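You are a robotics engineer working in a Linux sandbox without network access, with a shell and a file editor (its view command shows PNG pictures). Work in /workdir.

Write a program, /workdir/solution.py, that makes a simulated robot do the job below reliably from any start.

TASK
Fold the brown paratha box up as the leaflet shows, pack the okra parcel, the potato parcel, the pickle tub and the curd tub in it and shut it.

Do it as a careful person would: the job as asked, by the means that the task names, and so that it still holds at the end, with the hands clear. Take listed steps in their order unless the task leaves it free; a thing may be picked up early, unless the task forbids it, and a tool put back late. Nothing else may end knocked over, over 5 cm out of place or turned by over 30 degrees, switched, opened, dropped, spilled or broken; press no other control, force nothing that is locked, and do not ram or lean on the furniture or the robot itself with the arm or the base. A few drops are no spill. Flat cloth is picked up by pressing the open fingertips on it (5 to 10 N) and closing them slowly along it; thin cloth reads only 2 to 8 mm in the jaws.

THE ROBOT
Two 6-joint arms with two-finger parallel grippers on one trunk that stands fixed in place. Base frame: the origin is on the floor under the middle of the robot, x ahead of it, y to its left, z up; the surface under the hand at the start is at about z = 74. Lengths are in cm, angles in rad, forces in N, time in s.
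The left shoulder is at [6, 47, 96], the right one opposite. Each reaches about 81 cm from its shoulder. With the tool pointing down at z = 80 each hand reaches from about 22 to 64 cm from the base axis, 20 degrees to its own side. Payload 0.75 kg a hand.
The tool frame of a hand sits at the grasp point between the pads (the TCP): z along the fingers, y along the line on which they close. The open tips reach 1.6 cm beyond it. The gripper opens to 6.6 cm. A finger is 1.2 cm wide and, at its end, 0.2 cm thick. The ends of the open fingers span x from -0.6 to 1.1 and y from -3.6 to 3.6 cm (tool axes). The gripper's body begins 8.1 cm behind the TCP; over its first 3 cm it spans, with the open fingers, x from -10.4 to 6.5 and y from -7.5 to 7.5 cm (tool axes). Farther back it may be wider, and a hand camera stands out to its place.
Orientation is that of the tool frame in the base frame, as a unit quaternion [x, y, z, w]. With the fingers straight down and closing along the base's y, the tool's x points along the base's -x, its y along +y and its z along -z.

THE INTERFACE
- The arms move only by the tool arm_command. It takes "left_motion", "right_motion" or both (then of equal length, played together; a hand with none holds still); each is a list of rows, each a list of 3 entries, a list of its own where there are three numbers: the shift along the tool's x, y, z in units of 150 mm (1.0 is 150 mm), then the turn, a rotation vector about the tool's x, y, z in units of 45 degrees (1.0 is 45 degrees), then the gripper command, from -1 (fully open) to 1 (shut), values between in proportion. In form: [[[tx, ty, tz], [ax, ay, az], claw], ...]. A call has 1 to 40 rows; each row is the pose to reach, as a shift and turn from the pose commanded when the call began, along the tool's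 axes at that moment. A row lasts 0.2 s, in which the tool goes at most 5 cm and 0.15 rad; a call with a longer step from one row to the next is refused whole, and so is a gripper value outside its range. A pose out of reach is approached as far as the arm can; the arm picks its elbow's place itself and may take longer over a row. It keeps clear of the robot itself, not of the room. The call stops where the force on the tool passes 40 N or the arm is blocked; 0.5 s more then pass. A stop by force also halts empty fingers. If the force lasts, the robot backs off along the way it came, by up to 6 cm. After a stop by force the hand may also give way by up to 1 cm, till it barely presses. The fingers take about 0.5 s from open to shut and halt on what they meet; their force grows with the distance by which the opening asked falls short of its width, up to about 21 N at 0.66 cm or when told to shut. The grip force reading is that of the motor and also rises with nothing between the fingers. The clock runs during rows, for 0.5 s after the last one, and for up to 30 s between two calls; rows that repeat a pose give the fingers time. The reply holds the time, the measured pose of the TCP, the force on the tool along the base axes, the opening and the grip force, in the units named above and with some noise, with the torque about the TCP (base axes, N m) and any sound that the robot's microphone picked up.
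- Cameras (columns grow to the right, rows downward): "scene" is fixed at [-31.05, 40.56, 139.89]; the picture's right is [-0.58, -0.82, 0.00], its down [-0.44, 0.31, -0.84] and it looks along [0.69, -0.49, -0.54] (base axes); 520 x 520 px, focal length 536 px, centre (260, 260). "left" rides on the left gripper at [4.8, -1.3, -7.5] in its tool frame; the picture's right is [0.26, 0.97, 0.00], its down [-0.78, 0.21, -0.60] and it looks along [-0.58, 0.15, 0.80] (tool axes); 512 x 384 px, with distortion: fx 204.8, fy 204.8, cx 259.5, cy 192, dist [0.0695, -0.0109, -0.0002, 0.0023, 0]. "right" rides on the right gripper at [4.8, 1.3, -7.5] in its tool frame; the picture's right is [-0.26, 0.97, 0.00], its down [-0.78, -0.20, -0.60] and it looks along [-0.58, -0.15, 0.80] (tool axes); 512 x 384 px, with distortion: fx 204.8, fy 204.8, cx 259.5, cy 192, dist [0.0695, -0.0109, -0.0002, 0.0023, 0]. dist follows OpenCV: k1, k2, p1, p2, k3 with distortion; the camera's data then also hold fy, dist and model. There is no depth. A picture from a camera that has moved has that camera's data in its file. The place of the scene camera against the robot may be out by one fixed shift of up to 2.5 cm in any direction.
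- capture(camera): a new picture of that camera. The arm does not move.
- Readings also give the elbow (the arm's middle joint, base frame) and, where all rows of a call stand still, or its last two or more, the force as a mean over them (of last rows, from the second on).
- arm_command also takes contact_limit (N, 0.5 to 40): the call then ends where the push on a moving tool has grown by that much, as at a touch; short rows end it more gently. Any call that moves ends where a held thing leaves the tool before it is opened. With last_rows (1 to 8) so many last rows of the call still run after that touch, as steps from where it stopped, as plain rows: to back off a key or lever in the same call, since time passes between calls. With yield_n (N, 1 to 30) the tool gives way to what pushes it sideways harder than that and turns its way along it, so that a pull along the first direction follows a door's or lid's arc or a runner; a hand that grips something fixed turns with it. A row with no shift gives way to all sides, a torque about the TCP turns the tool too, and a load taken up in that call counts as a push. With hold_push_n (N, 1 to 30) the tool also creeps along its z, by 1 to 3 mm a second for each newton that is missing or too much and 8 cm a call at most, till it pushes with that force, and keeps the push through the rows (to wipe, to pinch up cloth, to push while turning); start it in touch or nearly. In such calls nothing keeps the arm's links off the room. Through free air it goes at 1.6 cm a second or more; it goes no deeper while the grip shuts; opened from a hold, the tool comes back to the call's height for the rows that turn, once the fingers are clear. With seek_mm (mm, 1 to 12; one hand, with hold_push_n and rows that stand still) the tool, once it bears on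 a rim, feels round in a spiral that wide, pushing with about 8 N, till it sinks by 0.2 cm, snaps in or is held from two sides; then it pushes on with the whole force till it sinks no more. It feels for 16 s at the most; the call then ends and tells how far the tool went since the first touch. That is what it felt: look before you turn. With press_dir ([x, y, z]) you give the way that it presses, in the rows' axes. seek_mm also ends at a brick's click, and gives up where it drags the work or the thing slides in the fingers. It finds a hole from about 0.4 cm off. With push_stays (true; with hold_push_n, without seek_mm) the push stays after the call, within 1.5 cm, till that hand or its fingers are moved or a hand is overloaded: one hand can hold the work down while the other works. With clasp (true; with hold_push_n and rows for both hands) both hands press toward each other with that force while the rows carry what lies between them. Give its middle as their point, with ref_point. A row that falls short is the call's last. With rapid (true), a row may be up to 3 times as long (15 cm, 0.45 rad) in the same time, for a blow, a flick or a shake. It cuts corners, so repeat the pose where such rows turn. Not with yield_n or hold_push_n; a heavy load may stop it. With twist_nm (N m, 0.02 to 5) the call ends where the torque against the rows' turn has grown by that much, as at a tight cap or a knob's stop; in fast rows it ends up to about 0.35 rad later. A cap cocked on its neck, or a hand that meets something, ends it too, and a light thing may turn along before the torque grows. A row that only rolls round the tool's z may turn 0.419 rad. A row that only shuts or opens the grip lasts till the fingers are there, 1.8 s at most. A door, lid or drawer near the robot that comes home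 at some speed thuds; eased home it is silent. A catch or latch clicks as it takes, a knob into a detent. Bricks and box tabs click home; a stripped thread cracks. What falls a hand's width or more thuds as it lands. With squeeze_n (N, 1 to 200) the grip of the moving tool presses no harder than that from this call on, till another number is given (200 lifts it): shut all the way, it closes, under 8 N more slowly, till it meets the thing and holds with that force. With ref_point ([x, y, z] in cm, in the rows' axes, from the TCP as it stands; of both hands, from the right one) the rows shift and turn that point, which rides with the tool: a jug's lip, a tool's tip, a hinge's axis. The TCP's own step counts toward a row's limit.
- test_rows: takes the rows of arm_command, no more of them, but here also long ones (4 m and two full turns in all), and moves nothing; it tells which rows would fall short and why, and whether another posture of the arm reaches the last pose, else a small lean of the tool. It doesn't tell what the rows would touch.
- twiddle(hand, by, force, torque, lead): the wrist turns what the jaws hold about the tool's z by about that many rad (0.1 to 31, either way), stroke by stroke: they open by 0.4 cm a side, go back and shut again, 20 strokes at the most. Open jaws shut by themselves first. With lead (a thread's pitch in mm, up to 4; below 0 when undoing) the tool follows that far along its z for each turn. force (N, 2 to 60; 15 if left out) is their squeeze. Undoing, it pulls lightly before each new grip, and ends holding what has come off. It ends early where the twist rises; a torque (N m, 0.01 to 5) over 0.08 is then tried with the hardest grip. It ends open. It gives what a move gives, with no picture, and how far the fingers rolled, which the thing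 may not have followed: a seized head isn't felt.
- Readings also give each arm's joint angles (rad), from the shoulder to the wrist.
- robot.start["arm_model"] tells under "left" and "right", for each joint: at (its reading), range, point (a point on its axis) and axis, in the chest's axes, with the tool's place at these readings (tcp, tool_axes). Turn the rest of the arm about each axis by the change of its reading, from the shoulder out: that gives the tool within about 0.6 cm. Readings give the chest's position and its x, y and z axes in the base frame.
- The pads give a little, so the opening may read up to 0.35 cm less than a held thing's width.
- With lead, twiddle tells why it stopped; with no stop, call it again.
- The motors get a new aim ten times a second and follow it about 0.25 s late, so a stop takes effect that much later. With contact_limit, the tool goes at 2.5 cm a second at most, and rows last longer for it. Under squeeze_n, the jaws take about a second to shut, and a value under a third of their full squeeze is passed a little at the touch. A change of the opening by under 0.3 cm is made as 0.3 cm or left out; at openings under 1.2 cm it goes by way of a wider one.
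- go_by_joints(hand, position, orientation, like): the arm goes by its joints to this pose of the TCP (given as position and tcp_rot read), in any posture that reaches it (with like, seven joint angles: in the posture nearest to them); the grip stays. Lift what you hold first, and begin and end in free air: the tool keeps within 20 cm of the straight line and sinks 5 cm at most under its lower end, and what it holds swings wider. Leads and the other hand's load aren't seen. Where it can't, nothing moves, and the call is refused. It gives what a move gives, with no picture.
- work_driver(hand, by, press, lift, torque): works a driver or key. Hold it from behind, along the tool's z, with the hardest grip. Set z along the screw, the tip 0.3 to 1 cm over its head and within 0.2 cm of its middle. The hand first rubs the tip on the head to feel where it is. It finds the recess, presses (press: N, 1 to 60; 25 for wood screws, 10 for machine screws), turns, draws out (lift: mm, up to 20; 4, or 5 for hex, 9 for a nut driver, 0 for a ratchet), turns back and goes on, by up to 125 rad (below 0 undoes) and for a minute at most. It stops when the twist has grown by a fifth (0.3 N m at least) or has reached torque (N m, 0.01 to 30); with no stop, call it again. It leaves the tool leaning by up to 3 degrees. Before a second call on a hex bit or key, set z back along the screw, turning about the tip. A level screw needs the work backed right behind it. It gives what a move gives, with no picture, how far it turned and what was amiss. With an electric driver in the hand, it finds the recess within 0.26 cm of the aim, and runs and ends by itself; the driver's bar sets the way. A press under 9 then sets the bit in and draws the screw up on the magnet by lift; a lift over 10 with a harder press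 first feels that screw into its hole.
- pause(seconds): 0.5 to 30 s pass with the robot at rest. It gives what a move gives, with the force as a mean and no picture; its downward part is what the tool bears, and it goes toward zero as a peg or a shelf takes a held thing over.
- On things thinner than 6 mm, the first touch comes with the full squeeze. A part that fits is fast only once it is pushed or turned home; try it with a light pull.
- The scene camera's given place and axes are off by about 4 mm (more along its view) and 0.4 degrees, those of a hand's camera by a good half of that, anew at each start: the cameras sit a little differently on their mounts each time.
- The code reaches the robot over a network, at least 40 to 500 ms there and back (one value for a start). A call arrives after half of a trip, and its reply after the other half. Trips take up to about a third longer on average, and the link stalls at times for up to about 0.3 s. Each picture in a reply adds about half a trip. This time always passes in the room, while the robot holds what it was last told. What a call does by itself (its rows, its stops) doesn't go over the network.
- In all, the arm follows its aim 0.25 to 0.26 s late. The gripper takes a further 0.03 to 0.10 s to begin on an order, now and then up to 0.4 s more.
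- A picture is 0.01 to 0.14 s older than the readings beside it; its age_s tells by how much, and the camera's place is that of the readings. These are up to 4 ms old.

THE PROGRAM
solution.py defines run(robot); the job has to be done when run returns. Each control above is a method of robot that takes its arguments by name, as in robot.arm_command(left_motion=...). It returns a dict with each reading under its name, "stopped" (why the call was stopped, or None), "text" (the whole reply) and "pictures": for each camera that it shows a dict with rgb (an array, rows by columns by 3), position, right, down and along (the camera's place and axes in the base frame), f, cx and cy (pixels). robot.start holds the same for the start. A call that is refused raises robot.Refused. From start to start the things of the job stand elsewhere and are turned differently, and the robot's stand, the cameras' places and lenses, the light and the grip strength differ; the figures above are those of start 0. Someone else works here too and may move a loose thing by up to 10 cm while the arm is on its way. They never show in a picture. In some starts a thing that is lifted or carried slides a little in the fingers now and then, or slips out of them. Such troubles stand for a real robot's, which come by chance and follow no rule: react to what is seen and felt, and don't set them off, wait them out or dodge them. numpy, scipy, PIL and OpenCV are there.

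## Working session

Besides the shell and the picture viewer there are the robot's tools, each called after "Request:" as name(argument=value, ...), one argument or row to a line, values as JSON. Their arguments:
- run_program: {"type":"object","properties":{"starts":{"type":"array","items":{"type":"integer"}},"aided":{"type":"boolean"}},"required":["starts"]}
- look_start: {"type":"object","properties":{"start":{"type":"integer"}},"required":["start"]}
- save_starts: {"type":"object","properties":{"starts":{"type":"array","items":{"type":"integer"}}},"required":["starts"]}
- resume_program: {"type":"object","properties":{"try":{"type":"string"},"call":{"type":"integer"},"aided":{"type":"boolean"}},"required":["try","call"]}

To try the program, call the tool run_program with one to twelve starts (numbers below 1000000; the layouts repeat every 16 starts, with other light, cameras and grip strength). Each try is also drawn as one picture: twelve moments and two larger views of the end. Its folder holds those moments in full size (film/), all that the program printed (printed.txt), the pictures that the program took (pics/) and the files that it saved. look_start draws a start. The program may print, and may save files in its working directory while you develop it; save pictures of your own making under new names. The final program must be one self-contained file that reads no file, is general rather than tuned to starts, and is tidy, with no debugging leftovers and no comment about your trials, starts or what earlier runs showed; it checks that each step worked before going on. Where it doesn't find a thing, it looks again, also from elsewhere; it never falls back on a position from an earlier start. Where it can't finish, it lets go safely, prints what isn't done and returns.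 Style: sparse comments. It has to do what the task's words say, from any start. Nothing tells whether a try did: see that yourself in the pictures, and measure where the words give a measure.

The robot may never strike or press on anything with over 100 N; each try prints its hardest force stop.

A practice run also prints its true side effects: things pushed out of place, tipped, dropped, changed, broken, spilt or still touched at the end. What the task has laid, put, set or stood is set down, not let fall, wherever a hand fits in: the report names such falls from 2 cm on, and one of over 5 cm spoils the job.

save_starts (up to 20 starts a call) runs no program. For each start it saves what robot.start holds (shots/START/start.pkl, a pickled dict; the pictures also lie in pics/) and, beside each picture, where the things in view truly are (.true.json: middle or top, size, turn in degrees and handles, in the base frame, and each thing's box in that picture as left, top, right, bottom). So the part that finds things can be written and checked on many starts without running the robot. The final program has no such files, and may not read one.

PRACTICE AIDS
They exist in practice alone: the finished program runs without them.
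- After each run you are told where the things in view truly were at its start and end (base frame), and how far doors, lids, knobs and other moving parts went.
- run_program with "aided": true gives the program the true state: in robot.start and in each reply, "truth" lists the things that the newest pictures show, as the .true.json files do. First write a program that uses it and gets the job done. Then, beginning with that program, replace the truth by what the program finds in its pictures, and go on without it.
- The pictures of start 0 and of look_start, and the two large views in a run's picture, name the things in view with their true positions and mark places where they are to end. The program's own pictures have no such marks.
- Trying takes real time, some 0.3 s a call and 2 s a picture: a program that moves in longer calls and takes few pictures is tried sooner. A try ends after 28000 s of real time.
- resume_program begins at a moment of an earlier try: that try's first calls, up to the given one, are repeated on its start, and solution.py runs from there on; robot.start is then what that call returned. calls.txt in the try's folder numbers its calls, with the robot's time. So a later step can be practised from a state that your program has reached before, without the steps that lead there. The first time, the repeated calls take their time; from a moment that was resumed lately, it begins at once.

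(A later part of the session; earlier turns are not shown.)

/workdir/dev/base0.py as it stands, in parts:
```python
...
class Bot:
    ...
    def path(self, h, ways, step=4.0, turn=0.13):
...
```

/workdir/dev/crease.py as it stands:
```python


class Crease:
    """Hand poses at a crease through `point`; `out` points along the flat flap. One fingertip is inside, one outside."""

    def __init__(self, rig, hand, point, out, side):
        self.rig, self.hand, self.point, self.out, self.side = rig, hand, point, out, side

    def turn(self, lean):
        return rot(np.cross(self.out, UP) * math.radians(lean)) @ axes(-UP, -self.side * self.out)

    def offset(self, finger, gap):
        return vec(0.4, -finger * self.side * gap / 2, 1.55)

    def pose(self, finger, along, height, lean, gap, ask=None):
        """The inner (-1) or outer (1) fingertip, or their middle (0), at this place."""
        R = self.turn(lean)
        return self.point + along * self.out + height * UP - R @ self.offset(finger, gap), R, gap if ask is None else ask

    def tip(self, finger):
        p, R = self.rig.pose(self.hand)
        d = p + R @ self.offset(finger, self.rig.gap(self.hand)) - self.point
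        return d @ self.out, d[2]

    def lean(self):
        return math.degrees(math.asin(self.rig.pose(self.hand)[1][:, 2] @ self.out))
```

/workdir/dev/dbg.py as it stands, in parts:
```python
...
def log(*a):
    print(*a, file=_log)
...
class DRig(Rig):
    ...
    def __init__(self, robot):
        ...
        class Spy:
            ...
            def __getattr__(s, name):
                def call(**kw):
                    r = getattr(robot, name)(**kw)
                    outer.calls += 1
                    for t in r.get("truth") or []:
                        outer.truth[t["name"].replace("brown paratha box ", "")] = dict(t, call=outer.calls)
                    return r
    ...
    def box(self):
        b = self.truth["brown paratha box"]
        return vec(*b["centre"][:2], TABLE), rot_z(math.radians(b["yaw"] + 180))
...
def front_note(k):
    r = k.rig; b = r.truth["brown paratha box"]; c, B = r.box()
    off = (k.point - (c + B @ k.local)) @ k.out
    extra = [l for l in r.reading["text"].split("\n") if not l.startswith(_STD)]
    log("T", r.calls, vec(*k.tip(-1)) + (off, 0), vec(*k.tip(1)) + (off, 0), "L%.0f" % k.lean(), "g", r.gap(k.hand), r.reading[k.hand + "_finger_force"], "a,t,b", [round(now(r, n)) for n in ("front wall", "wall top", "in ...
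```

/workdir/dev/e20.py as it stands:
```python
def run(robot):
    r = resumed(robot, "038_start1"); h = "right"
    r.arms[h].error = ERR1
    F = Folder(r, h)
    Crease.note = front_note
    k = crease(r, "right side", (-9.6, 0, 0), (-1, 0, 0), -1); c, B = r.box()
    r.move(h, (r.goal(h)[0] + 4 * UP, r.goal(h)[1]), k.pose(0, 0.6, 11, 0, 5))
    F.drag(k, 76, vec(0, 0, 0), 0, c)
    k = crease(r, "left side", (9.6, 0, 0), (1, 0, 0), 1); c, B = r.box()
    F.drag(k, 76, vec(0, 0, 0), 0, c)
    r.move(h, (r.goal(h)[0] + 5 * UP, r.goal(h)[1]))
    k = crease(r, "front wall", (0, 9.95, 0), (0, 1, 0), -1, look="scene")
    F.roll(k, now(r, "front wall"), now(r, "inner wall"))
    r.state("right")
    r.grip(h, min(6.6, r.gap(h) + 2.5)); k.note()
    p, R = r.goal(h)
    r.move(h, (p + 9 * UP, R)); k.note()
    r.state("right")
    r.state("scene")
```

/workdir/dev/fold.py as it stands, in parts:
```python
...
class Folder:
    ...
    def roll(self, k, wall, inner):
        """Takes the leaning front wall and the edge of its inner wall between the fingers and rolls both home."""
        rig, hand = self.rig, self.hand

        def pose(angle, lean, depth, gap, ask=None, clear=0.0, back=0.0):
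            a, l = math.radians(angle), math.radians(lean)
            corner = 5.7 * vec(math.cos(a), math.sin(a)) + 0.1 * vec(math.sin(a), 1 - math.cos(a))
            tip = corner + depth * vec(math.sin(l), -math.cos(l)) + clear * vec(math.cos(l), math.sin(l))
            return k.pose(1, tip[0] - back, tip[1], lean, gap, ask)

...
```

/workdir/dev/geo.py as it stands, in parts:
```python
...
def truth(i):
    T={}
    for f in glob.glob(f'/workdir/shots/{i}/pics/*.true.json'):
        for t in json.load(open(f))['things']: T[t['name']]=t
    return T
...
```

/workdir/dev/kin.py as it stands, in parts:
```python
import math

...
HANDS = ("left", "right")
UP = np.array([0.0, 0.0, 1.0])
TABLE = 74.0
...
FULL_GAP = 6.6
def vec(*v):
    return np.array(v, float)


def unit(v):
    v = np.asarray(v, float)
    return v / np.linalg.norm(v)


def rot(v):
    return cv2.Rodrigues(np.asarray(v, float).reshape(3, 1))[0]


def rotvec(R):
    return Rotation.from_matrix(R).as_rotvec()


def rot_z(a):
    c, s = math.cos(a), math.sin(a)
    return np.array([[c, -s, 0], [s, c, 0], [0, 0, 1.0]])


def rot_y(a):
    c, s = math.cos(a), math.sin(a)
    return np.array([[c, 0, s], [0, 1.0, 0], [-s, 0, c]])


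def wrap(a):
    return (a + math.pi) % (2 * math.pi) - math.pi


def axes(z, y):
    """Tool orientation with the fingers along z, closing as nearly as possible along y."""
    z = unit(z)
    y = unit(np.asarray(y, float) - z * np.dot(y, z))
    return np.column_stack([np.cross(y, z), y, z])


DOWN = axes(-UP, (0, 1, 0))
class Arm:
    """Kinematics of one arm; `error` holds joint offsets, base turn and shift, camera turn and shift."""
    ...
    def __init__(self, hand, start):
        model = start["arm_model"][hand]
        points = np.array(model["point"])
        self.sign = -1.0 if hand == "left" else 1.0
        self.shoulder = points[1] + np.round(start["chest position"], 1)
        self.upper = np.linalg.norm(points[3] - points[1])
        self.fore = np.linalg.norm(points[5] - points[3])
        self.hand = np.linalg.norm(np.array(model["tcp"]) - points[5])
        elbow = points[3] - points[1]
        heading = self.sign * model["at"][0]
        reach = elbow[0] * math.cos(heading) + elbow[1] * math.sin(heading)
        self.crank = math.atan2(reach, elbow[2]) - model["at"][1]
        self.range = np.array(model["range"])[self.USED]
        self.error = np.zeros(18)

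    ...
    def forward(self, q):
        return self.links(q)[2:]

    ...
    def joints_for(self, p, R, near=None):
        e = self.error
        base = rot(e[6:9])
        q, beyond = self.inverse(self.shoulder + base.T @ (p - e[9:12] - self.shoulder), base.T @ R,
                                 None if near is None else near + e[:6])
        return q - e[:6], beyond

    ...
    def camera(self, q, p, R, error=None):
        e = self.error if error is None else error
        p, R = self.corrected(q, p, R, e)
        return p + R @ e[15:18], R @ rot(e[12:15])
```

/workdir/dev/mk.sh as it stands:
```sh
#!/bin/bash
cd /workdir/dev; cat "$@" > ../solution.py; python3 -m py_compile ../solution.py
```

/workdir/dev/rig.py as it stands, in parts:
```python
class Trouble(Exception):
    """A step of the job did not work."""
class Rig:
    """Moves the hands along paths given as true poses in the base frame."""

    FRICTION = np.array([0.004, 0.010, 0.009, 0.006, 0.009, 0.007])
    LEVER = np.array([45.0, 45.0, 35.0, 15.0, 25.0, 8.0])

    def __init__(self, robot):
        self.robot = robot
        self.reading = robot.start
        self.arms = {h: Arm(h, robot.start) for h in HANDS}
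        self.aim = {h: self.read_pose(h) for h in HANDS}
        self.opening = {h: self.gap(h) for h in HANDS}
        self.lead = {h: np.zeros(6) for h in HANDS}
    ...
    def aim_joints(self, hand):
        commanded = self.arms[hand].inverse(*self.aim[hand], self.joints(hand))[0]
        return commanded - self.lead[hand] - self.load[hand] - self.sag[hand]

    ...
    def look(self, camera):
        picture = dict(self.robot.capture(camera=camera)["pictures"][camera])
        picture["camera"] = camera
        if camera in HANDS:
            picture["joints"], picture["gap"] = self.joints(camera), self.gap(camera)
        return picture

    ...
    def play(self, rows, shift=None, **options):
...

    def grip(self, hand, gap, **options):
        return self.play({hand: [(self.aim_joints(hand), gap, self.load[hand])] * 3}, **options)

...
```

View /workdir/v/m.png

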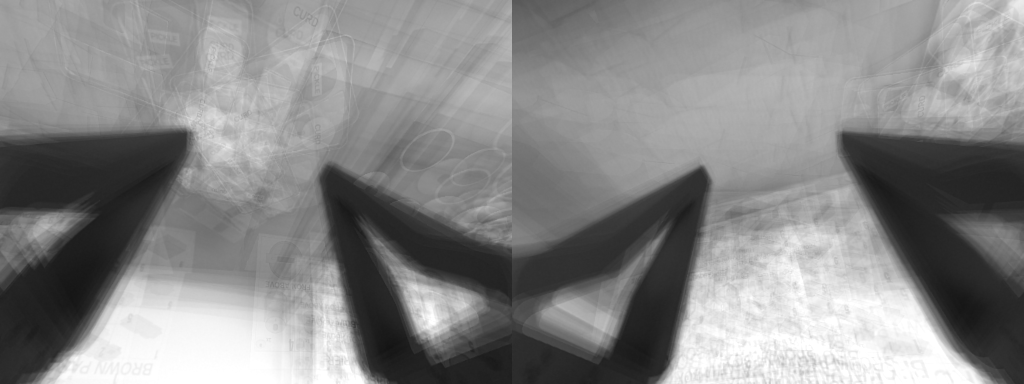

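```bash
cd /workdir/dev; cat > see.py <<'EOF'


def box_panels():
    """name: (parent, point on the hinge, direction in which it lies flat, outline), in the axes of the box floor."""
    def both(*half):
        return list(half) + [(-x, y) for x, y in half[::-1]]

    panels = {
        "floor": (None, (0, 0), (0, 0), both((9.6, -9.95), (9.6, 9.95))),
        "front wall": ("floor", (0, 9.95), (0, 1), both((9.55, 9.95), (9.55, 15.15))),
        "wall top": ("front wall", (0, 15.15), (0, 1), both((9.24, 15.15), (9.24, 15.6))),
        "inner wall": ("wall top", (0, 15.6), (0, 1), both((9.24, 15.6), (9.24, 20.69))),
        "back wall": ("floor", (0, -9.95), (0, -1), both((9.55, -15.23), (9.55, -9.95))),
        "lid": ("back wall", (0, -15.23), (0, -1), both((9.24, -34.45), (9.24, -15.23))),
        "lid flap": ("lid", (0, -34.45), (0, -1), both((7.7, -38.94), (9.0, -34.45))),
    }
    for s, side in ((1, "left"), (-1, "right")):
        def mirrored(*points):
            return [(s * x, y) for x, y in points][::s]

        panels[side + " side"] = ("floor", (9.6 * s, 0), (s, 0), mirrored((9.6, -9.7), (14.79, -9.7), (14.79, 9.7), (9.6, 9.7)))
        panels[side + " front ear"] = (side + " side", (0, 9.7), (0, 1),
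                                       mirrored((9.8, 9.7), (14.79, 9.7), (14.79, 13.5), (13.67, 15.71), (9.8, 15.71)))
        panels[side + " back ear"] = (side + " side", (0, -9.7), (0, -1),
                                      mirrored((9.8, -15.45), (13.67, -15.45), (14.79, -13.5), (14.79, -9.7), (9.8, -9.7)))
        panels[side + " lid wing"] = ("lid", (9.24 * s, 0), (s, 0), mirrored(
            (9.24, -34.04), (13.76, -32.22), (13.76, -20.6), (12.16, -17.66), (10.56, -16.04), (9.24, -15.65)))
    return panels


class Card:
    """The box as hinged panels. Its state is x, y, lift, two tilts and the heading, then each hinge's angle."""

    PANELS = box_panels()
    NAMES = list(PANELS)

    def __init__(self):
        self.state = np.zeros(5 + len(self.NAMES))
        self.hinges = [(self.NAMES.index(parent), vec(*point, 0), np.cross(vec(*out, 0), UP))
                       for parent, point, out, _ in self.PANELS.values() if parent]
        self.outlines = [np.array([(x, y, 0.0) for x, y in panel[3]]) for panel in self.PANELS.values()]
        self.bounds = np.zeros((len(self.NAMES), 6, 3))
        edges, faces = [], []
        for k, corners in enumerate(self.outlines):
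            for j, (a, b) in enumerate(zip(corners, np.roll(corners, -1, 0))):
                along, length = unit(b - a), np.linalg.norm(b - a)
                self.bounds[k, j] = along[1], -along[0], along[0] * a[1] - along[1] * a[0]
                hinged = [i for i, (parent, point, axis) in enumerate(self.hinges, 1) if k in (i, parent)
                          and np.linalg.norm(np.cross(a - point, axis)) + np.linalg.norm(np.cross(b - point, axis)) < 0.05]
                if hinged in ([], [k]):
                    edges += [(k, bool(hinged), *(a + s * along), *along) for s in np.arange(0.3, length - 0.2, 0.5)]
            grid = np.mgrid[-15:15:1.0, -39:21:1.0, 1:2].reshape(3, -1).T + (0.5, 0.3, 0)
            faces += [(k, x, y, 0) for x, y, _ in grid[(grid @ self.bounds[k, :len(corners)].T < -0.4).all(1)]]
        edges += [(0, 0, s * x, 9.51, 0, 1, 0, 0) for s in (1, -1) for x in np.arange(4, 7, 0.5)]
        edges, faces = np.array(edges), np.array(faces)
        tabs = (edges[:, 3] > 20.68) & (np.abs(np.abs(edges[:, 2]) - 5.35) < 1.75)
        edges[tabs, 3] += 0.2
        self.edge_panel, self.creased, self.edge, self.tangent = edges[:, 0].astype(int), edges[:, 1] > 0, edges[:, 2:5], edges[:, 5:]
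        self.face_panel, self.face = faces[:, 0].astype(int), faces[:, 1:]

    def index(self, name):
        return 5 + self.NAMES.index(name)

    def __getitem__(self, name):
        return math.degrees(self.state[self.index(name)])

    def __setitem__(self, name, angle):
        self.state[self.index(name)] = math.radians(angle)

    @property
    def centre(self):
        return vec(*self.state[:2], TABLE)

    @property
    def heading(self):
        return wrap(self.state[5])

    def at(self, x, y, z=0.0):
        return self.centre + self.towards(x, y, z)

    def towards(self, x, y, z=0.0):
        return rot_z(self.heading) @ vec(x, y, z)

    def frames(self, state=None):
        state = self.state if state is None else state
        R, t = [rot((state[3], state[4], 0)) @ rot_z(state[5])], [state[:3] + (0, 0, TABLE + 0.1)]
        for (parent, point, axis), angle in zip(self.hinges, state[6:]):
            R.append(R[parent] @ rot(axis * angle))
            t.append(t[parent] + (R[parent] - R[-1]) @ point)
        return np.array(R), np.array(t)

    def placed(self, panel, points, state=None):
        R, t = self.frames(state)
        return np.einsum("...ij,...j->...i", R[panel], points) + t[panel]

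    def hidden(self, points, eye, state):
        R, t = self.frames(state)
        a, b = np.einsum("kij,ki->kj", R, eye - t)[:, None], (points - t[:, None]) @ R
        hit = a + (b - a) * (a[..., 2:] / (a[..., 2:] - b[..., 2:] + 1e-12))
        hit[..., 2] = 1
        inside = (hit @ self.bounds.transpose(0, 2, 1) <= 1e-9).all(2)
        return (inside & (a[..., 2] * b[..., 2] < 0) & (np.abs(b[..., 2]) > 0.12)).any(0)

    def outline_in(self, view, state):
        """The edge points in view: which they are, their pixels and normals, and the pixels that each stands for."""
        points = self.placed(self.edge_panel, self.edge, state)
        pixels = view.project(points)
        along = view.project(self.placed(self.edge_panel, self.edge + 0.5 * self.tangent, state)) - pixels
        length = np.linalg.norm(along, axis=1) + 1e-9
        seen = view.sample(view.clear, pixels) > 0.5
        seen &= ~(self.creased & (np.abs(state[5 + self.edge_panel]) < 0.5))
        seen[seen] = ~self.hidden(points[seen], view.p, state)
        return np.flatnonzero(seen), pixels[seen], along[seen, ::-1] * (1, -1) / length[seen, None], length[seen]

    def score(self, view, state):
        """How well a state explains the picture: edges where it has them, and card where its faces are."""
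        which, pixels, normals, length = self.outline_in(view, state)
        edge = view.edge_profile(pixels, normals, vec(-1.2, 0, 1.2)).max(1)
        edge = edge ** 2 / (edge ** 2 + 0.04 ** 2)
        faces = view.sample(view.evidence, view.project(self.placed(self.face_panel, self.face, state)))
        return (edge - np.where(self.creased[which], 0.15, 0.4)) @ length + 4 * np.minimum(faces, 0).sum()

    def refine(self, view, state, spread, windows):
        """Draws the edges onto those of the picture; `spread` tells how far each part of the state may be off."""
        free, first = np.flatnonzero(spread), state
        for window in windows:
            which, pixels, normals, _ = self.outline_in(view, state)
            offsets = np.linspace(-window, window, int(4 * window) + 1)
            profile = view.edge_profile(pixels, normals, offsets)
            best = (profile / (1 + (offsets / window) ** 2)).argmax(1)
            strength = profile[np.arange(len(best)), best]
            found = (strength > 0.03) & (best > 0) & (best < len(offsets) - 1)
            which, normals, goal = which[found], normals[found], (pixels + offsets[best, None] * normals)[found]

            def misfit(s):
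                return ((view.project(self.placed(self.edge_panel[which], self.edge[which], s)) - goal) * normals).sum(1)

            error, scale = misfit(state), max(0.7, window / 4)
            slopes = np.array([misfit(state + d) - error for d in 1e-4 * np.eye(len(state))[free]]).T / 1e-4
            prior, step = (4 * scale / spread[free]) ** 2, np.zeros(len(free))
            for k in range(6):
                weight = np.minimum(strength[found] / 0.08, 1) / (1 + ((error + slopes @ step) / scale / (1 + 2 / 2 ** k)) ** 2)
                step = -np.linalg.solve(slopes.T * weight @ slopes + np.diag(prior), slopes.T * weight @ error + prior * (state - first)[free])
            state = state.copy()
            state[free] += step
        good = np.abs(misfit(state)) < 1.2
        return state, (which[good], goal[good], normals[good]), good.sum() / max(len(pixels), 1)

    def search(self, views, state, turn, reach):
        """The place where the card's outline, cast on the table, covers most of the brown in the pictures."""
        cell, half = 0.5, 90
        size = half + int(reach / cell)
        grid = np.mgrid[-size:size + 1, -size:size + 1, 0:1].reshape(3, -1).T * cell + (state[0], state[1], TABLE)
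        brown = sum(view.sample(view.evidence, view.project(grid)) for view in views).reshape(2 * size + 1, -1)
        best, eye = (-np.inf, state), views[0].p
        for angle in np.radians(np.arange(-turn, turn + 1, 2.5)):
            trial = state + angle * np.eye(len(state))[5]
            shadow = np.zeros((2 * half + 1,) * 2, np.float32)
            for k, corners in enumerate(self.outlines):
                rays = self.placed(k, corners, trial) - eye
                cast = eye + rays * ((TABLE - eye[2]) / np.minimum(rays[:, 2:], -3))
                cv2.fillConvexPoly(shadow, np.round((cast[:, 1::-1] - state[1::-1]) / cell + half).astype(np.int32), 1.0)
            _, top, _, (j, i) = cv2.minMaxLoc(cv2.matchTemplate(brown.astype(np.float32), shadow, cv2.TM_CCORR))
            if top > best[0]:
                trial[:2] += (vec(i, j) + half - size) * cell
                best = top, trial
        return best[1]

    def scan(self, view, state, name, low, high):
        angles = np.radians(np.arange(low, high + 1, 3.0))
        trials = np.tile(state, (len(angles), 1))
        trials[:, self.index(name)] = angles
        return trials[np.argmax([self.score(view, trial) for trial in trials])]

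    def track(self, view, unsure):
        """Updates the state from a picture; `unsure` gives the range of each hinge that has been worked on.
        Returns the share of the edges in view that were found."""
        spread = np.r_[3, 3, 0, 0, 0, 0.2, np.full(len(self.hinges), 0.08)]
        rigid = spread * (np.arange(len(spread)) < 6)
        spread[[self.index(name) for name in unsure]] = 0.4
        results = []
        for state in (self.state, self.search([view], self.state, 30, 13)):
            state = self.refine(view, state, rigid, (14, 9, 5))[0]
            for _ in range(2):
                for name, (low, high) in unsure.items():
                    state = self.scan(view, state, name, low, high)
                state, _, share = self.refine(view, state, spread, (7, 4, 3, 2))
            results.append((self.score(view, state), share, state))
        _, share, self.state = max(results, key=lambda result: result[0])
        return share


class View:
    """A picture of a hand's camera, rid of its distortion, with the camera's true place."""

    FINGERS = ([(194, 166), (200, 180), (160, 383), (0, 383), (0, 246)], [(328, 132), (511, 138), (511, 383), (462, 383), (328, 150)])

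    def __init__(self, picture, arm, tints):
        self.arm, self.joints = arm, picture["joints"]
        u, _, vt = np.linalg.svd(np.column_stack([picture["right"], picture["down"], picture["along"]]))
        self.read = np.array(picture["position"], float), u @ vt
        self.place()
        self.focal, self.middle = vec(picture["f"], picture["fy"]), vec(picture["cx"], picture["cy"])
        K = np.array([[self.focal[0], 0, self.middle[0]], [0, self.focal[1], self.middle[1]], [0, 0, 1]])
        raw = np.asarray(picture["rgb"], np.uint8)
        maps = cv2.initUndistortRectifyMap(K, np.array(picture["dist"], float), None, K, raw.shape[1::-1], cv2.CV_32FC1)
        self.rgb = cv2.remap(raw, *maps, cv2.INTER_CUBIC, borderMode=cv2.BORDER_REPLICATE)
        clear = np.ones(raw.shape[:2], np.uint8)
        for finger in np.array(self.FINGERS):
            cv2.fillPoly(clear, [finger if picture["camera"] == "right" else finger * (-1, 1) + (516, 0)], 0)
        clear = cv2.remap(cv2.erode(clear, np.ones((21, 21))), *maps, cv2.INTER_NEAREST)

        logs = np.log(cv2.GaussianBlur(self.rgb.astype(np.float32), (0, 0), 0.8) + 4)
        light, red, yellow = logs.mean(2), logs[..., 0] - logs[..., 1], logs[..., 1] - logs[..., 2]
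        lit = (clear > 0) & (light > 3.7)
        tints += np.histogram2d(red[lit], yellow[lit], 100, [(-0.3, 0.7)] * 2)[0]
        counts = cv2.GaussianBlur(tints, (0, 0), 2)
        tint = np.add(np.unravel_index((counts[25:, 22:] * counts[:-25, :-22]).argmax(), (75, 78)), (25.5, 22.5)) / 100 - 0.3
        self.light, self.red, self.yellow = light, red - tint[0], yellow - tint[1]
        warmth = self.red + self.yellow
        card = (warmth > -0.2) & (warmth < 0.55) & (np.abs(self.red - 0.7 * self.yellow) < 0.14)
        self.level = np.median(light[card & lit]) if (card & lit).any() else 4.7
        dark = cv2.morphologyEx((light < self.level - 1.0).astype(np.uint8), cv2.MORPH_OPEN, np.ones((7, 7)))
        self.clear = (cv2.erode(clear, np.ones((5, 5)), borderValue=0) > cv2.dilate(dark, np.ones((11, 11)))).astype(np.float32)
        self.evidence = self.clear * np.where(card, 1, -1).astype(np.float32)

        near = cv2.dilate(cv2.medianBlur(card.astype(np.uint8), 3), np.ones((5, 5))) * self.clear
        slopes = [[cv2.Sobel(c, cv2.CV_32F, *d, scale=0.125) for d in ((1, 0), (0, 1))] for c in (light, 1.2 * warmth.astype(np.float32))]
        self.tensor = [cv2.GaussianBlur(sum(s[i] * s[j] for s in slopes), (0, 0), 0.9) * near for i, j in ((0, 0), (0, 1), (1, 1))]

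    def place(self, error=None):
        self.p, self.R = self.arm.camera(self.joints, *self.read, error)

    def project(self, points):
        q = (points - self.p) @ self.R
        return np.where(q[..., 2:] > 1, q[..., :2] / np.maximum(q[..., 2:], 1) * self.focal + self.middle, -1e3)

    def cast(self, pixels, height):
        """Where the rays through these pixels meet a level plane."""
        flat = (np.asarray(pixels, float) - self.middle) / self.focal
        rays = np.concatenate([flat, np.ones_like(flat[..., :1])], -1) @ self.R.T
        return self.p + rays * (height - self.p[2]) / np.minimum(rays[..., 2:], -1e-3)

    @staticmethod
    def sample(image, pixels):
        return map_coordinates(image, [pixels[..., 1], pixels[..., 0]], order=1)

    def edge_profile(self, pixels, normals, offsets):
        along = pixels[:, None] + offsets[:, None] * normals[:, None]
        xx, xy, yy = (self.sample(image, along) for image in self.tensor)
        x, y = normals[:, :1], normals[:, 1:]
        return np.sqrt(np.maximum(x * x * xx + 2 * x * y * xy + y * y * yy, 0))
EOF
cat > lib.py <<'EOF'
"""Loads the dev sources for offline tests."""
import os, sys, pickle, glob, time, json
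D = os.path.dirname(os.path.abspath(__file__))
for _f in os.environ.get("PARTS", "kin.py rig.py see.py").split():
    exec(compile(open(f"{D}/{_f}").read(), _f, "exec"))
np.set_printoptions(precision=2, suppress=True, linewidth=200)
def start(i): return pickle.load(open(f"/workdir/shots/{i % 16}/start.pkl", "rb"))
def true_state(card, truth):
    T = {k.replace("brown paratha box ", ""): t for k, t in truth.items()}
    b = T["brown paratha box"]; s = np.zeros(len(card.state))
    s[:2] = b["centre"][:2]; s[5] = wrap(math.radians(b["yaw"] + 180))
    for n in card.NAMES[1:]:
        if n in T: s[card.index(n)] = math.radians(T[n].get("now", 0))
    return s
def shot_truth(i):
    T = {}
    for f in glob.glob(f"/workdir/shots/{i}/pics/*.true.json"):
        for t in json.load(open(f))["things"]: T[t["name"]] = t
    return T
def draw(card, view, state=None, scale=1.5, extra=()):
    im = cv2.resize(view.rgb[:, :, ::-1] * (0.6 + 0.4 * view.clear[..., None]), None, fx=scale, fy=scale, interpolation=cv2.INTER_CUBIC).clip(0, 255).astype(np.uint8)
    for s, col in [(card.state if state is None else state, (0, 255, 0))] + [(e, (0, 0, 255)) for e in extra]:
        for q in card.outline_in(view, s)[1]: cv2.circle(im, tuple(int(v) for v in np.round((q + .5) * scale - .5)), 1, col, -1)
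    return im[::-1, ::-1].copy()
def sheet(ims, cols, out="/workdir/v/m.png"):
    ims = list(ims) + [ims[0] * 0] * (-len(ims) % cols)
    cv2.imwrite(out, np.vstack([np.hstack(ims[i:i + cols]) for i in range(0, len(ims), cols)]))
ERR1 = np.array([-0.03369, 0.01484, -0.00323, 0.11615, 0.01104, -0.08275, 0.0067, -0.0124, -0.00135, 0.23045, -0.63069, -0.01793, -0.00051, 0.0024, 0.00157, -0.02795, -0.09702, 0.36958])
EOF
cat > t5.py <<'EOF'
from lib import *
arm = Arm("right", start(1)); arm.error = ERR1
tints = np.zeros((100, 100)); card = Card(); ims = []
print(len(card.edge), len(card.face))
rng = np.random.default_rng(0)
for f in sorted(glob.glob("../runs/03[4-8]*/p*.pkl")):
    d = pickle.load(open(f, "rb"))
    if d["pic"]["camera"] != "right" or d["pic"]["gap"] < 6: continue
    t = time.time(); v = View(d["pic"], arm, tints); t1 = time.time() - t
    s = true_state(card, d["truth"])
    card.state = s.copy(); card.state[:2] += rng.normal(0, .7, 2); card.state[5] += rng.normal(0, .06)
    n = int(f[8:11])
    names = {34: ["right side"], 35: ["right front ear", "right back ear", "left front ear", "left back ear"], 36: ["right side"], 37: ["inner wall"], 38: ["front wall"]}[n]
    for m in names: card[m] += rng.normal(0, 10)
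    share = card.track(v, {m: (0, 110) for m in names})
    e = card.state - s
    print(f[8:11], f[-7:-4], "%.2f %.2fs %.2fs" % (share, t1, time.time() - t), e[:2], "%.1f" % math.degrees(e[5]), {"".join(w[0] for w in m.split()): (round(math.degrees(s[card.index(m)])), round(card[m])) for m in card.NAMES[1:] if abs(e[card.index(m)]) > .05 or m in names})
    ims.append(draw(card, v, scale=1))
sheet(ims[:12], 3)
EOF
python3 t5.py
```

```text
841 1286
034 080 1.00 0.03s 0.34s [-0.   -0.12] 0.1 {'rs': (2, 6)}
034 093 1.00 0.02s 0.32s [-0.09 -0.08] 0.0 {'rs': (6, 10)}
034 110 0.99 0.01s 0.32s [-0.11 -0.1 ] 0.0 {'rs': (23, 25)}
034 124 1.00 0.01s 0.33s [0.14 0.07] -0.0 {'rs': (40, 39)}
034 144 1.00 0.02s 0.36s [-0.12  0.02] 0.4 {'rs': (82, 83)}
035 157 0.90 0.02s 0.85s [-0.04  0.1 ] -0.3 {'lfe': (-15, 92), 'lbe': (-15, 0), 'rfe': (75, 76), 'rbe': (-5, 0)}
035 169 0.93 0.02s 0.83s [ 0.15 -0.07] -0.7 {'lfe': (-15, 0), 'lbe': (-15, 2), 'llw': (0, 3), 'rfe': (74, 0), 'rbe': (79, 80)}
035 192 0.90 0.01s 0.75s [0.27 0.14] 0.4 {'lfe': (69, 69), 'lbe': (-11, 0), 'rfe': (74, 0), 'rbe': (79, 0)}
035 203 0.91 0.02s 0.77s [0.13 0.04] -0.4 {'lfe': (68, 0), 'lbe': (76, 77), 'rfe': (74, 0), 'rbe': (79, 0)}
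036 236 0.94 0.02s 0.37s [0.09 0.1 ] 0.1 {'rs': (82, 82)}
036 249 0.95 0.02s 0.37s [-0.07  0.04] 0.2 {'fw': (0, 3), 'rs': (82, 85)}
037 249 0.95 0.02s 0.39s [-0.03  0.08] 0.3 {'fw': (0, 4), 'iw': (0, -7)}
037 264 0.97 0.02s 0.38s [-0.06  0.16] 0.6 {'fw': (0, 3), 'iw': (20, 19)}
037 280 0.96 0.02s 0.40s [-0.01  0.16] -0.1 {'fw': (0, 3), 'iw': (34, 33)}
037 299 0.96 0.02s 0.39s [-0.01  0.12] -0.2 {'iw': (86, 86)}
038 299 0.82 0.02s 0.40s [ 0.28 -0.42] 1.4 {'fw': (1, 6), 'wt': (1, -4), 'iw': (86, 80), 'lfe': (69, 66)}
038 320 0.84 0.02s 0.40s [0.21 1.39] -0.7 {'fw': (23, 47), 'ls': (75, 71)}
038 332 0.97 0.02s 0.39s [0.15 0.03] -0.5 {'fw': (30, 29)}
038 347 0.98 0.02s 0.39s [0.09 0.45] -0.2 {'fw': (47, 51), 'ls': (75, 72)}
```

View /workdir/v/m.png

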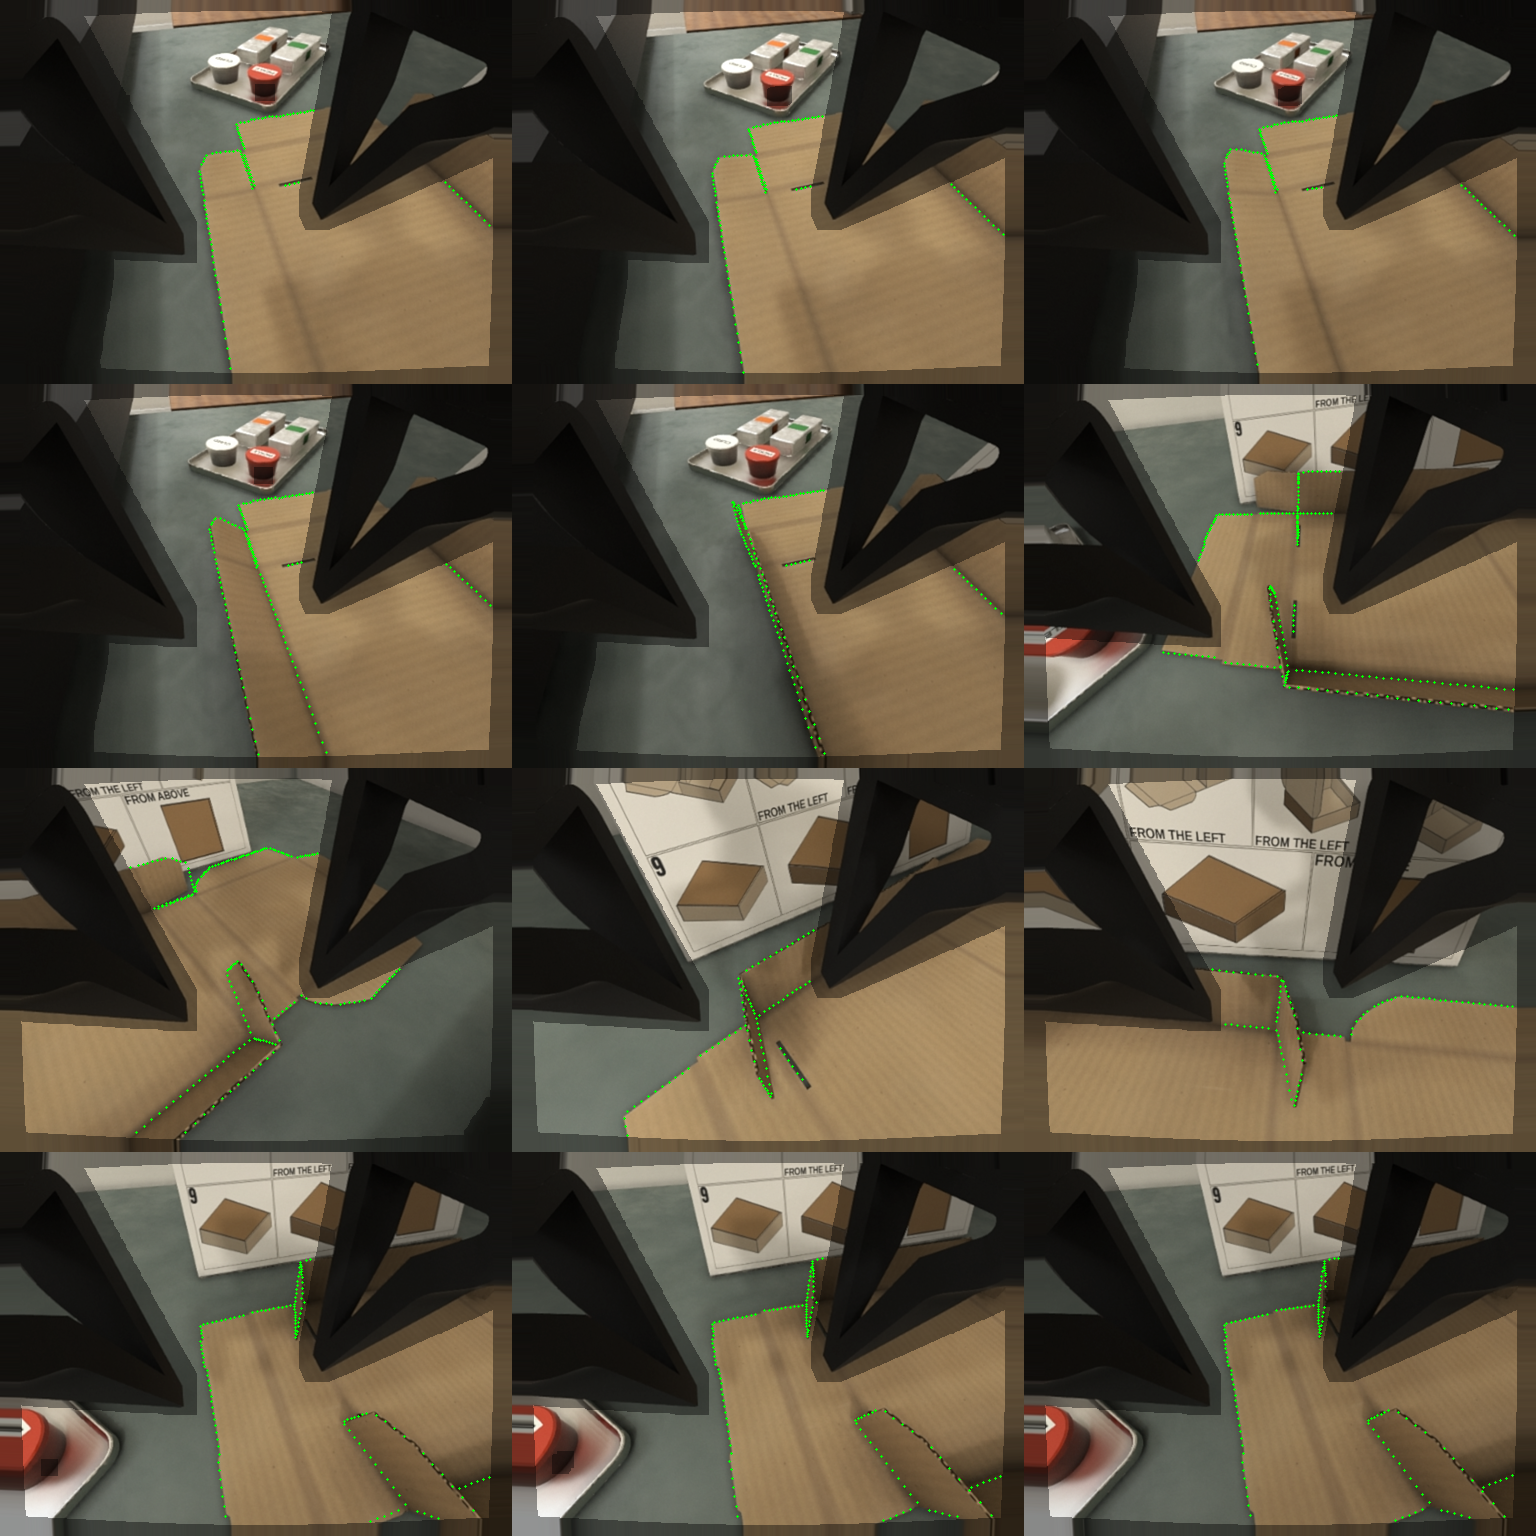

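```bash
cd /workdir/dev; python3 - <<'EOF'
import re
s=open('see.py').read()
s=s.replace('''        return trials[np.argmax([self.score(view, trial) for trial in trials])]
''','''        doubt = 8 * np.abs(angles - self.state[self.index(name)])
        return trials[np.argmax([self.score(view, trial) for trial in trials] - doubt)]
''')
open('see.py','w').write(s)
s=open('rig.py').read()
s=s.replace('''    def grip(self, hand, gap, **options):''','''    def posture(self, hand, p, R):
        """The joint angles for a pose, or None where the arm cannot take it."""
        arm = self.arms[hand]
        q, beyond = arm.joints_for(np.asarray(p, float), R)
        body = arm.forward(q)[0] + self.BODY @ R.T
        inside = (q > arm.range[:, 0] + 0.1).all() and (q < arm.range[:, 1] - 0.1).all()
        return q if beyond < -0.8 and inside and body[:, 0].min() > 17.5 else None

    def travel(self, hand, p, R, gap=FULL_GAP):
        """Goes through free air by the joints, which keeps the wrist from winding up."""
        arm, q0 = self.arms[hand], self.aim_joints(hand)
        q1 = arm.joints_for(np.asarray(p, float), R)[0]
        poses = [arm.forward(q0 + s * (q1 - q0)) for s in np.linspace(0, 1, 21)]
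        n = math.ceil(20 * max(max(np.linalg.norm(b[0] - a[0]) / 4.2, np.linalg.norm(rotvec(a[1].T @ b[1])) / 0.12)
                               for a, b in zip(poses, poses[1:])) + 1e-6)
        return self.play({hand: [(q0 + k / n * (q1 - q0), gap, np.zeros(6)) for k in range(1, n + 1)]})

    def grip(self, hand, gap, **options):''')
s=s.replace('''    LEVER = np''','''    BODY = np.array([(x, y, z) for x, y in ((-10.4, 0), (6.5, 0), (2.5, 7.5), (2.5, -7.5), (-2.5, 7.5), (-2.5, -7.5)) for z in (-8.1, -12)])
    LEVER = np''')
open('rig.py','w').write(s)
EOF
cat > eyes.py <<'EOF'


class Eyes:
    """Keeps track of the box with the hand cameras, and learns from the flat blank where the hands truly are."""

    SPREAD = np.repeat([0.08, 0.08, 0.01, 0.7, 0.005, 0.3], 3)

    def __init__(self, rig):
        self.rig, self.card = rig, Card()
        self.tints = {hand: np.zeros((100, 100)) for hand in HANDS}

    def view(self, hand):
        return View(self.rig.look(hand), self.rig.arms[hand], self.tints[hand])

    @staticmethod
    def facing(p, target, roll):
        """The orientation at p that has the target in the clear part of the picture."""
        return axes(target - p, rot_z(math.radians(roll))[:, 1]) @ rot_y(0.2)

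    def find_blank(self):
        views = [self.view(hand) for hand in HANDS[::-1]]
        self.card.state[:2] = 38, -20
        self.card.state = self.card.search(views, self.card.state, 70, 35)

    def stations(self, hand, count):
        """Poses from which to look at the blank, as unlike each other as may be, in a short tour."""
        rig, target = self.rig, self.card.at(0, -4 if hand == "right" else 6)
        options = []
        for x, y, z, roll in itertools.product((27, 34, 41), range(-21, 43, 7), (91, 101), range(-90, 91, 45)):
            p = vec(x, target[1] + y, z)
            R = self.facing(p, target, roll)
            q = rig.posture(hand, p, R)
            if q is not None and q[4] > 0.35 and abs(q[3]) < 1.4 and R[2, 2] < -0.62:
                options.append((p, R, q * (2, 2, 2, 1, 1, 0.6)))
        if len(options) < count:
            raise Trouble("the %s hand cannot get a good look at the blank" % hand)
        joints = np.array([q for _, _, q in options])
        chosen = [np.linalg.norm(joints - joints.mean(0), axis=1).argmin()]
        while len(chosen) < count:
            chosen.append(np.linalg.norm(joints[:, None] - joints[chosen], axis=2).min(1).argmax())
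        tour = [chosen.pop(0)]
        while chosen:
            tour.append(chosen.pop(np.linalg.norm(joints[chosen] - joints[tour[-1]], axis=1).argmin()))
        return [options[k][:2] for k in tour]

    def sighting(self, view):
        """The blank's edge points in a picture whose camera may be off by some degrees."""
        card = self.card
        spread = np.r_[3, 3, 2, 0.1, 0.1, 0.1, np.zeros(len(card.hinges))]
        fits = [card.refine(view, state, spread, (24, 18, 12, 8, 5, 3, 2, 2))
                for state in (card.state, card.search([view], card.state, 30, 13))]
        state, points, share = max(fits, key=lambda fit: card.score(view, fit[0]))
        log("sighting", state[:6] - card.state[:6], len(points[0]), "%.2f" % share)
        return (view, *points) if share > 0.7 and len(points[0]) > 80 else None

    def adjust(self, arm, sightings, pinned):
        """Fits the arm's errors and the blank's place to the sightings; tells if they agree."""
        card = self.card
        spread = np.r_[self.SPREAD, (0.02, 0.02, 0.001) if pinned else (20, 20, 1)]

        def state(x):
            return card.state + x[18:] @ np.eye(len(card.state))[[0, 1, 5]]

        def misfit(x):
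            points, parts = card.placed(card.edge_panel, card.edge, state(x)), [x / spread]
            for view, which, goal, normals in sightings:
                view.place(x[:18])
                parts.append(((view.project(points[which]) - goal) * normals).sum(1) * 10 / math.sqrt(len(which)))
            return np.concatenate(parts)

        fit = least_squares(misfit, np.r_[arm.error, 0, 0, 0], x_scale=np.minimum(spread, 1), max_nfev=15)
        rms = np.sqrt(np.sum(fit.fun[21:] ** 2) / len(sightings)) / 10
        log("adjust", len(sightings), "rms %.2f prior %.1f" % (rms, np.linalg.norm(fit.fun[:21])), state(fit.x)[[0, 1, 5]])
        agree = rms < 0.9 and np.linalg.norm(fit.fun[:21]) < 9
        if agree:
            arm.error, card.state = fit.x[:18], state(fit.x)
        return agree

    def calibrate(self, hand, count, pinned=False):
        arm, sightings = self.rig.arms[hand], []
        for p, R in self.stations(hand, count + 1) * 3:
            self.rig.travel(hand, p, R)
            sighting = self.sighting(self.view(hand))
            if sighting and self.adjust(arm, sightings + [sighting], pinned):
                sightings.append(sighting)
            elif sighting:
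                sightings = []
            if len(sightings) == count:
                return
        raise Trouble("the %s hand's camera did not see the blank well enough" % hand)
EOF
sed -i 's/^import math$/import itertools\nimport math/' kin.py
cat > e21.py <<'EOF'
def run(robot):
    r = DRig(robot); E = Eyes(r)
    E.find_blank()
    c, B = r.box() if "brown paratha box" in r.truth else (0, np.eye(3))
    log("blank", E.card.state[:6], "true", c, math.atan2(B[1, 0], B[0, 0]))
    r.travel("left", (30, 38, 102), DOWN)
    E.calibrate("right", 8)
    r.travel("right", (30, -52, 102), DOWN)
    E.calibrate("left", 7, True)
    for h in HANDS: log("ERR", h, r.arms[h].error.round(5).tolist())
    c, B = r.box()
    log("blank", E.card.state[:6], "true", c, math.atan2(B[1, 0], B[0, 0]))
EOF
cat > t6.py <<'EOF'
import os; os.environ["PARTS"] = "kin.py rig.py see.py eyes.py"
from lib import *
import lib
lib.log = print
class Fake:
    def __init__(s, i): s.start = start(i)
    def capture(s, camera): return s.start
for i in range(16):
    r = Rig(Fake(i)); E = Eyes(r); t = time.time()
    E.find_blank(); s = true_state(E.card, shot_truth(i))
    e = E.card.state - s
    print(i, e[:2], "%.0f" % math.degrees(e[5]), "%.1fs" % (time.time() - t), end=" ")
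    E.sighting(E.view("right"))
    for h in HANDS:
        try: st = E.stations(h, 9)
        except Trouble as x: print(x)
        if i in (2,): print(h, [(p.round().tolist(), r.posture(h, p, R).round(1).tolist()) for p, R in st])
EOF
python3 t6.py
```

```text
0 [ 0.8 -2.2] -1 0.3s sighting [-0.13  0.4   0.96 -0.03 -0.01 -0.  ] 198 1.00
1 [ 2.  -2.9] 1 0.3s sighting [-0.49  0.38  0.7  -0.08 -0.07 -0.05] 134 1.00
2 [ 0.3 -2.9] 2 0.3s sighting [ 0.07  0.8   0.58 -0.04 -0.01 -0.02] 231 0.94
left [([34.0, -6.0, 101.0], [0.9, 0.5, 1.2, 0.8, 1.0, 0.5]), ([27.0, -13.0, 101.0], [1.2, 0.5, 1.2, 0.4, 0.7, 1.8]), ([27.0, -13.0, 101.0], [1.2, 0.7, 0.7, 0.1, 1.2, 0.3]), ([34.0, -20.0, 91.0], [1.1, 1.0, 0.7, 0.6, 0.7, 2.4]), ([41.0, -6.0, 91.0], [0.8, 0.8, 1.0, 0.9, 1.0, -1.3]), ([34.0, -6.0, 91.0], [0.9, 0.5, 1.5, 0.9, 0.6, -1.3]), ([41.0, 8.0, 101.0], [0.6, 0.4, 1.5, 0.8, 1.1, -1.4]), ([27.0, 1.0, 101.0], [1.0, 0.1, 1.8, 0.9, 0.6, 0.1]), ([27.0, 8.0, 101.0], [0.9, -0.1, 2.1, 0.7, 0.5, -1.0])]
right [([41.0, -44.0, 91.0], [0.1, 0.4, 1.6, 0.0, 1.7, 0.1]), ([34.0, -44.0, 101.0], [-0.0, -0.3, 2.0, 0.2, 1.3, 1.5]), ([34.0, -44.0, 91.0], [0.3, -0.1, 2.3, -0.3, 1.0, -1.2]), ([27.0, -37.0, 91.0], [0.8, -0.2, 2.4, -0.5, 1.1, 1.2]), ([34.0, -23.0, 101.0], [1.0, 0.4, 1.3, -0.5, 2.0, -0.7]), ([34.0, -16.0, 91.0], [1.0, 0.7, 1.1, -0.5, 1.9, 2.6]), ([34.0, -65.0, 101.0], [-0.9, 0.3, 1.6, 0.6, 1.9, 0.7]), ([34.0, -65.0, 91.0], [-0.8, 0.3, 1.8, 0.5, 1.5, -2.5]), ([27.0, -51.0, 91.0], [-0.6, -0.4, 2.5, 0.5, 1.0, -1.0])]
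3 [-0.4  1.6] -1 0.3s sighting [ 0.11 -0.41  0.52  0.05  0.   -0.02] 233 1.00
4 [-0.1  2.6] -0 0.3s sighting [-0.35 -0.35 -0.35  0.06 -0.01  0.  ] 307 0.95
5 [0.3 0.2] 4 0.3s sighting [ 0.02  0.25  0.13  0.01  0.01 -0.01] 295 0.96
6 [2.9 0.5] -1 0.3s sighting [-0.82  0.39  1.07  0.01 -0.07 -0.  ] 314 0.98
7 [1.2 0.5] 5 0.3s sighting [ 0.04 -0.    0.39  0.01 -0.02  0.  ] 251 0.99
8 [-0.5  0.5] 1 0.3s sighting [-0.17 -0.08 -0.46  0.01  0.01 -0.  ] 303 0.94
9 [-0.5  0.8] -2 0.3s sighting [ 0.29 -0.07  0.19  0.02 -0.01  0.02] 209 0.99
10 [-0.2 -1.4] 0 0.3s sighting [-0.32  0.11  0.82 -0.01  0.01 -0.01] 221 1.00
11 [ 1.1 -1. ] 2 0.3s sighting [-0.61  0.42  0.25 -0.02 -0.01  0.01] 152 1.00
12 [0.1 0.4] -1 0.3s sighting [ 0.11 -0.18  0.44  0.01 -0.01 -0.01] 199 1.00
13 [ 0.2 -4.3] -2 0.3s sighting [-0.32  1.41  1.06 -0.05 -0.01  0.01] 308 1.00
14 [0.3 0.1] 2 0.3s sighting [ 0.34 -0.44  0.22  0.01 -0.03  0.01] 153 1.00
15 [ 1.9 -0.5] 8 0.3s sighting [-0.37  0.68  0.52 -0.   -0.04 -0.02] 244 1.00
```

```bash
cd /workdir/dev; ./mk.sh kin.py rig.py see.py eyes.py crease.py fold.py dbg.py e21.py
```

```text
(no output)
```

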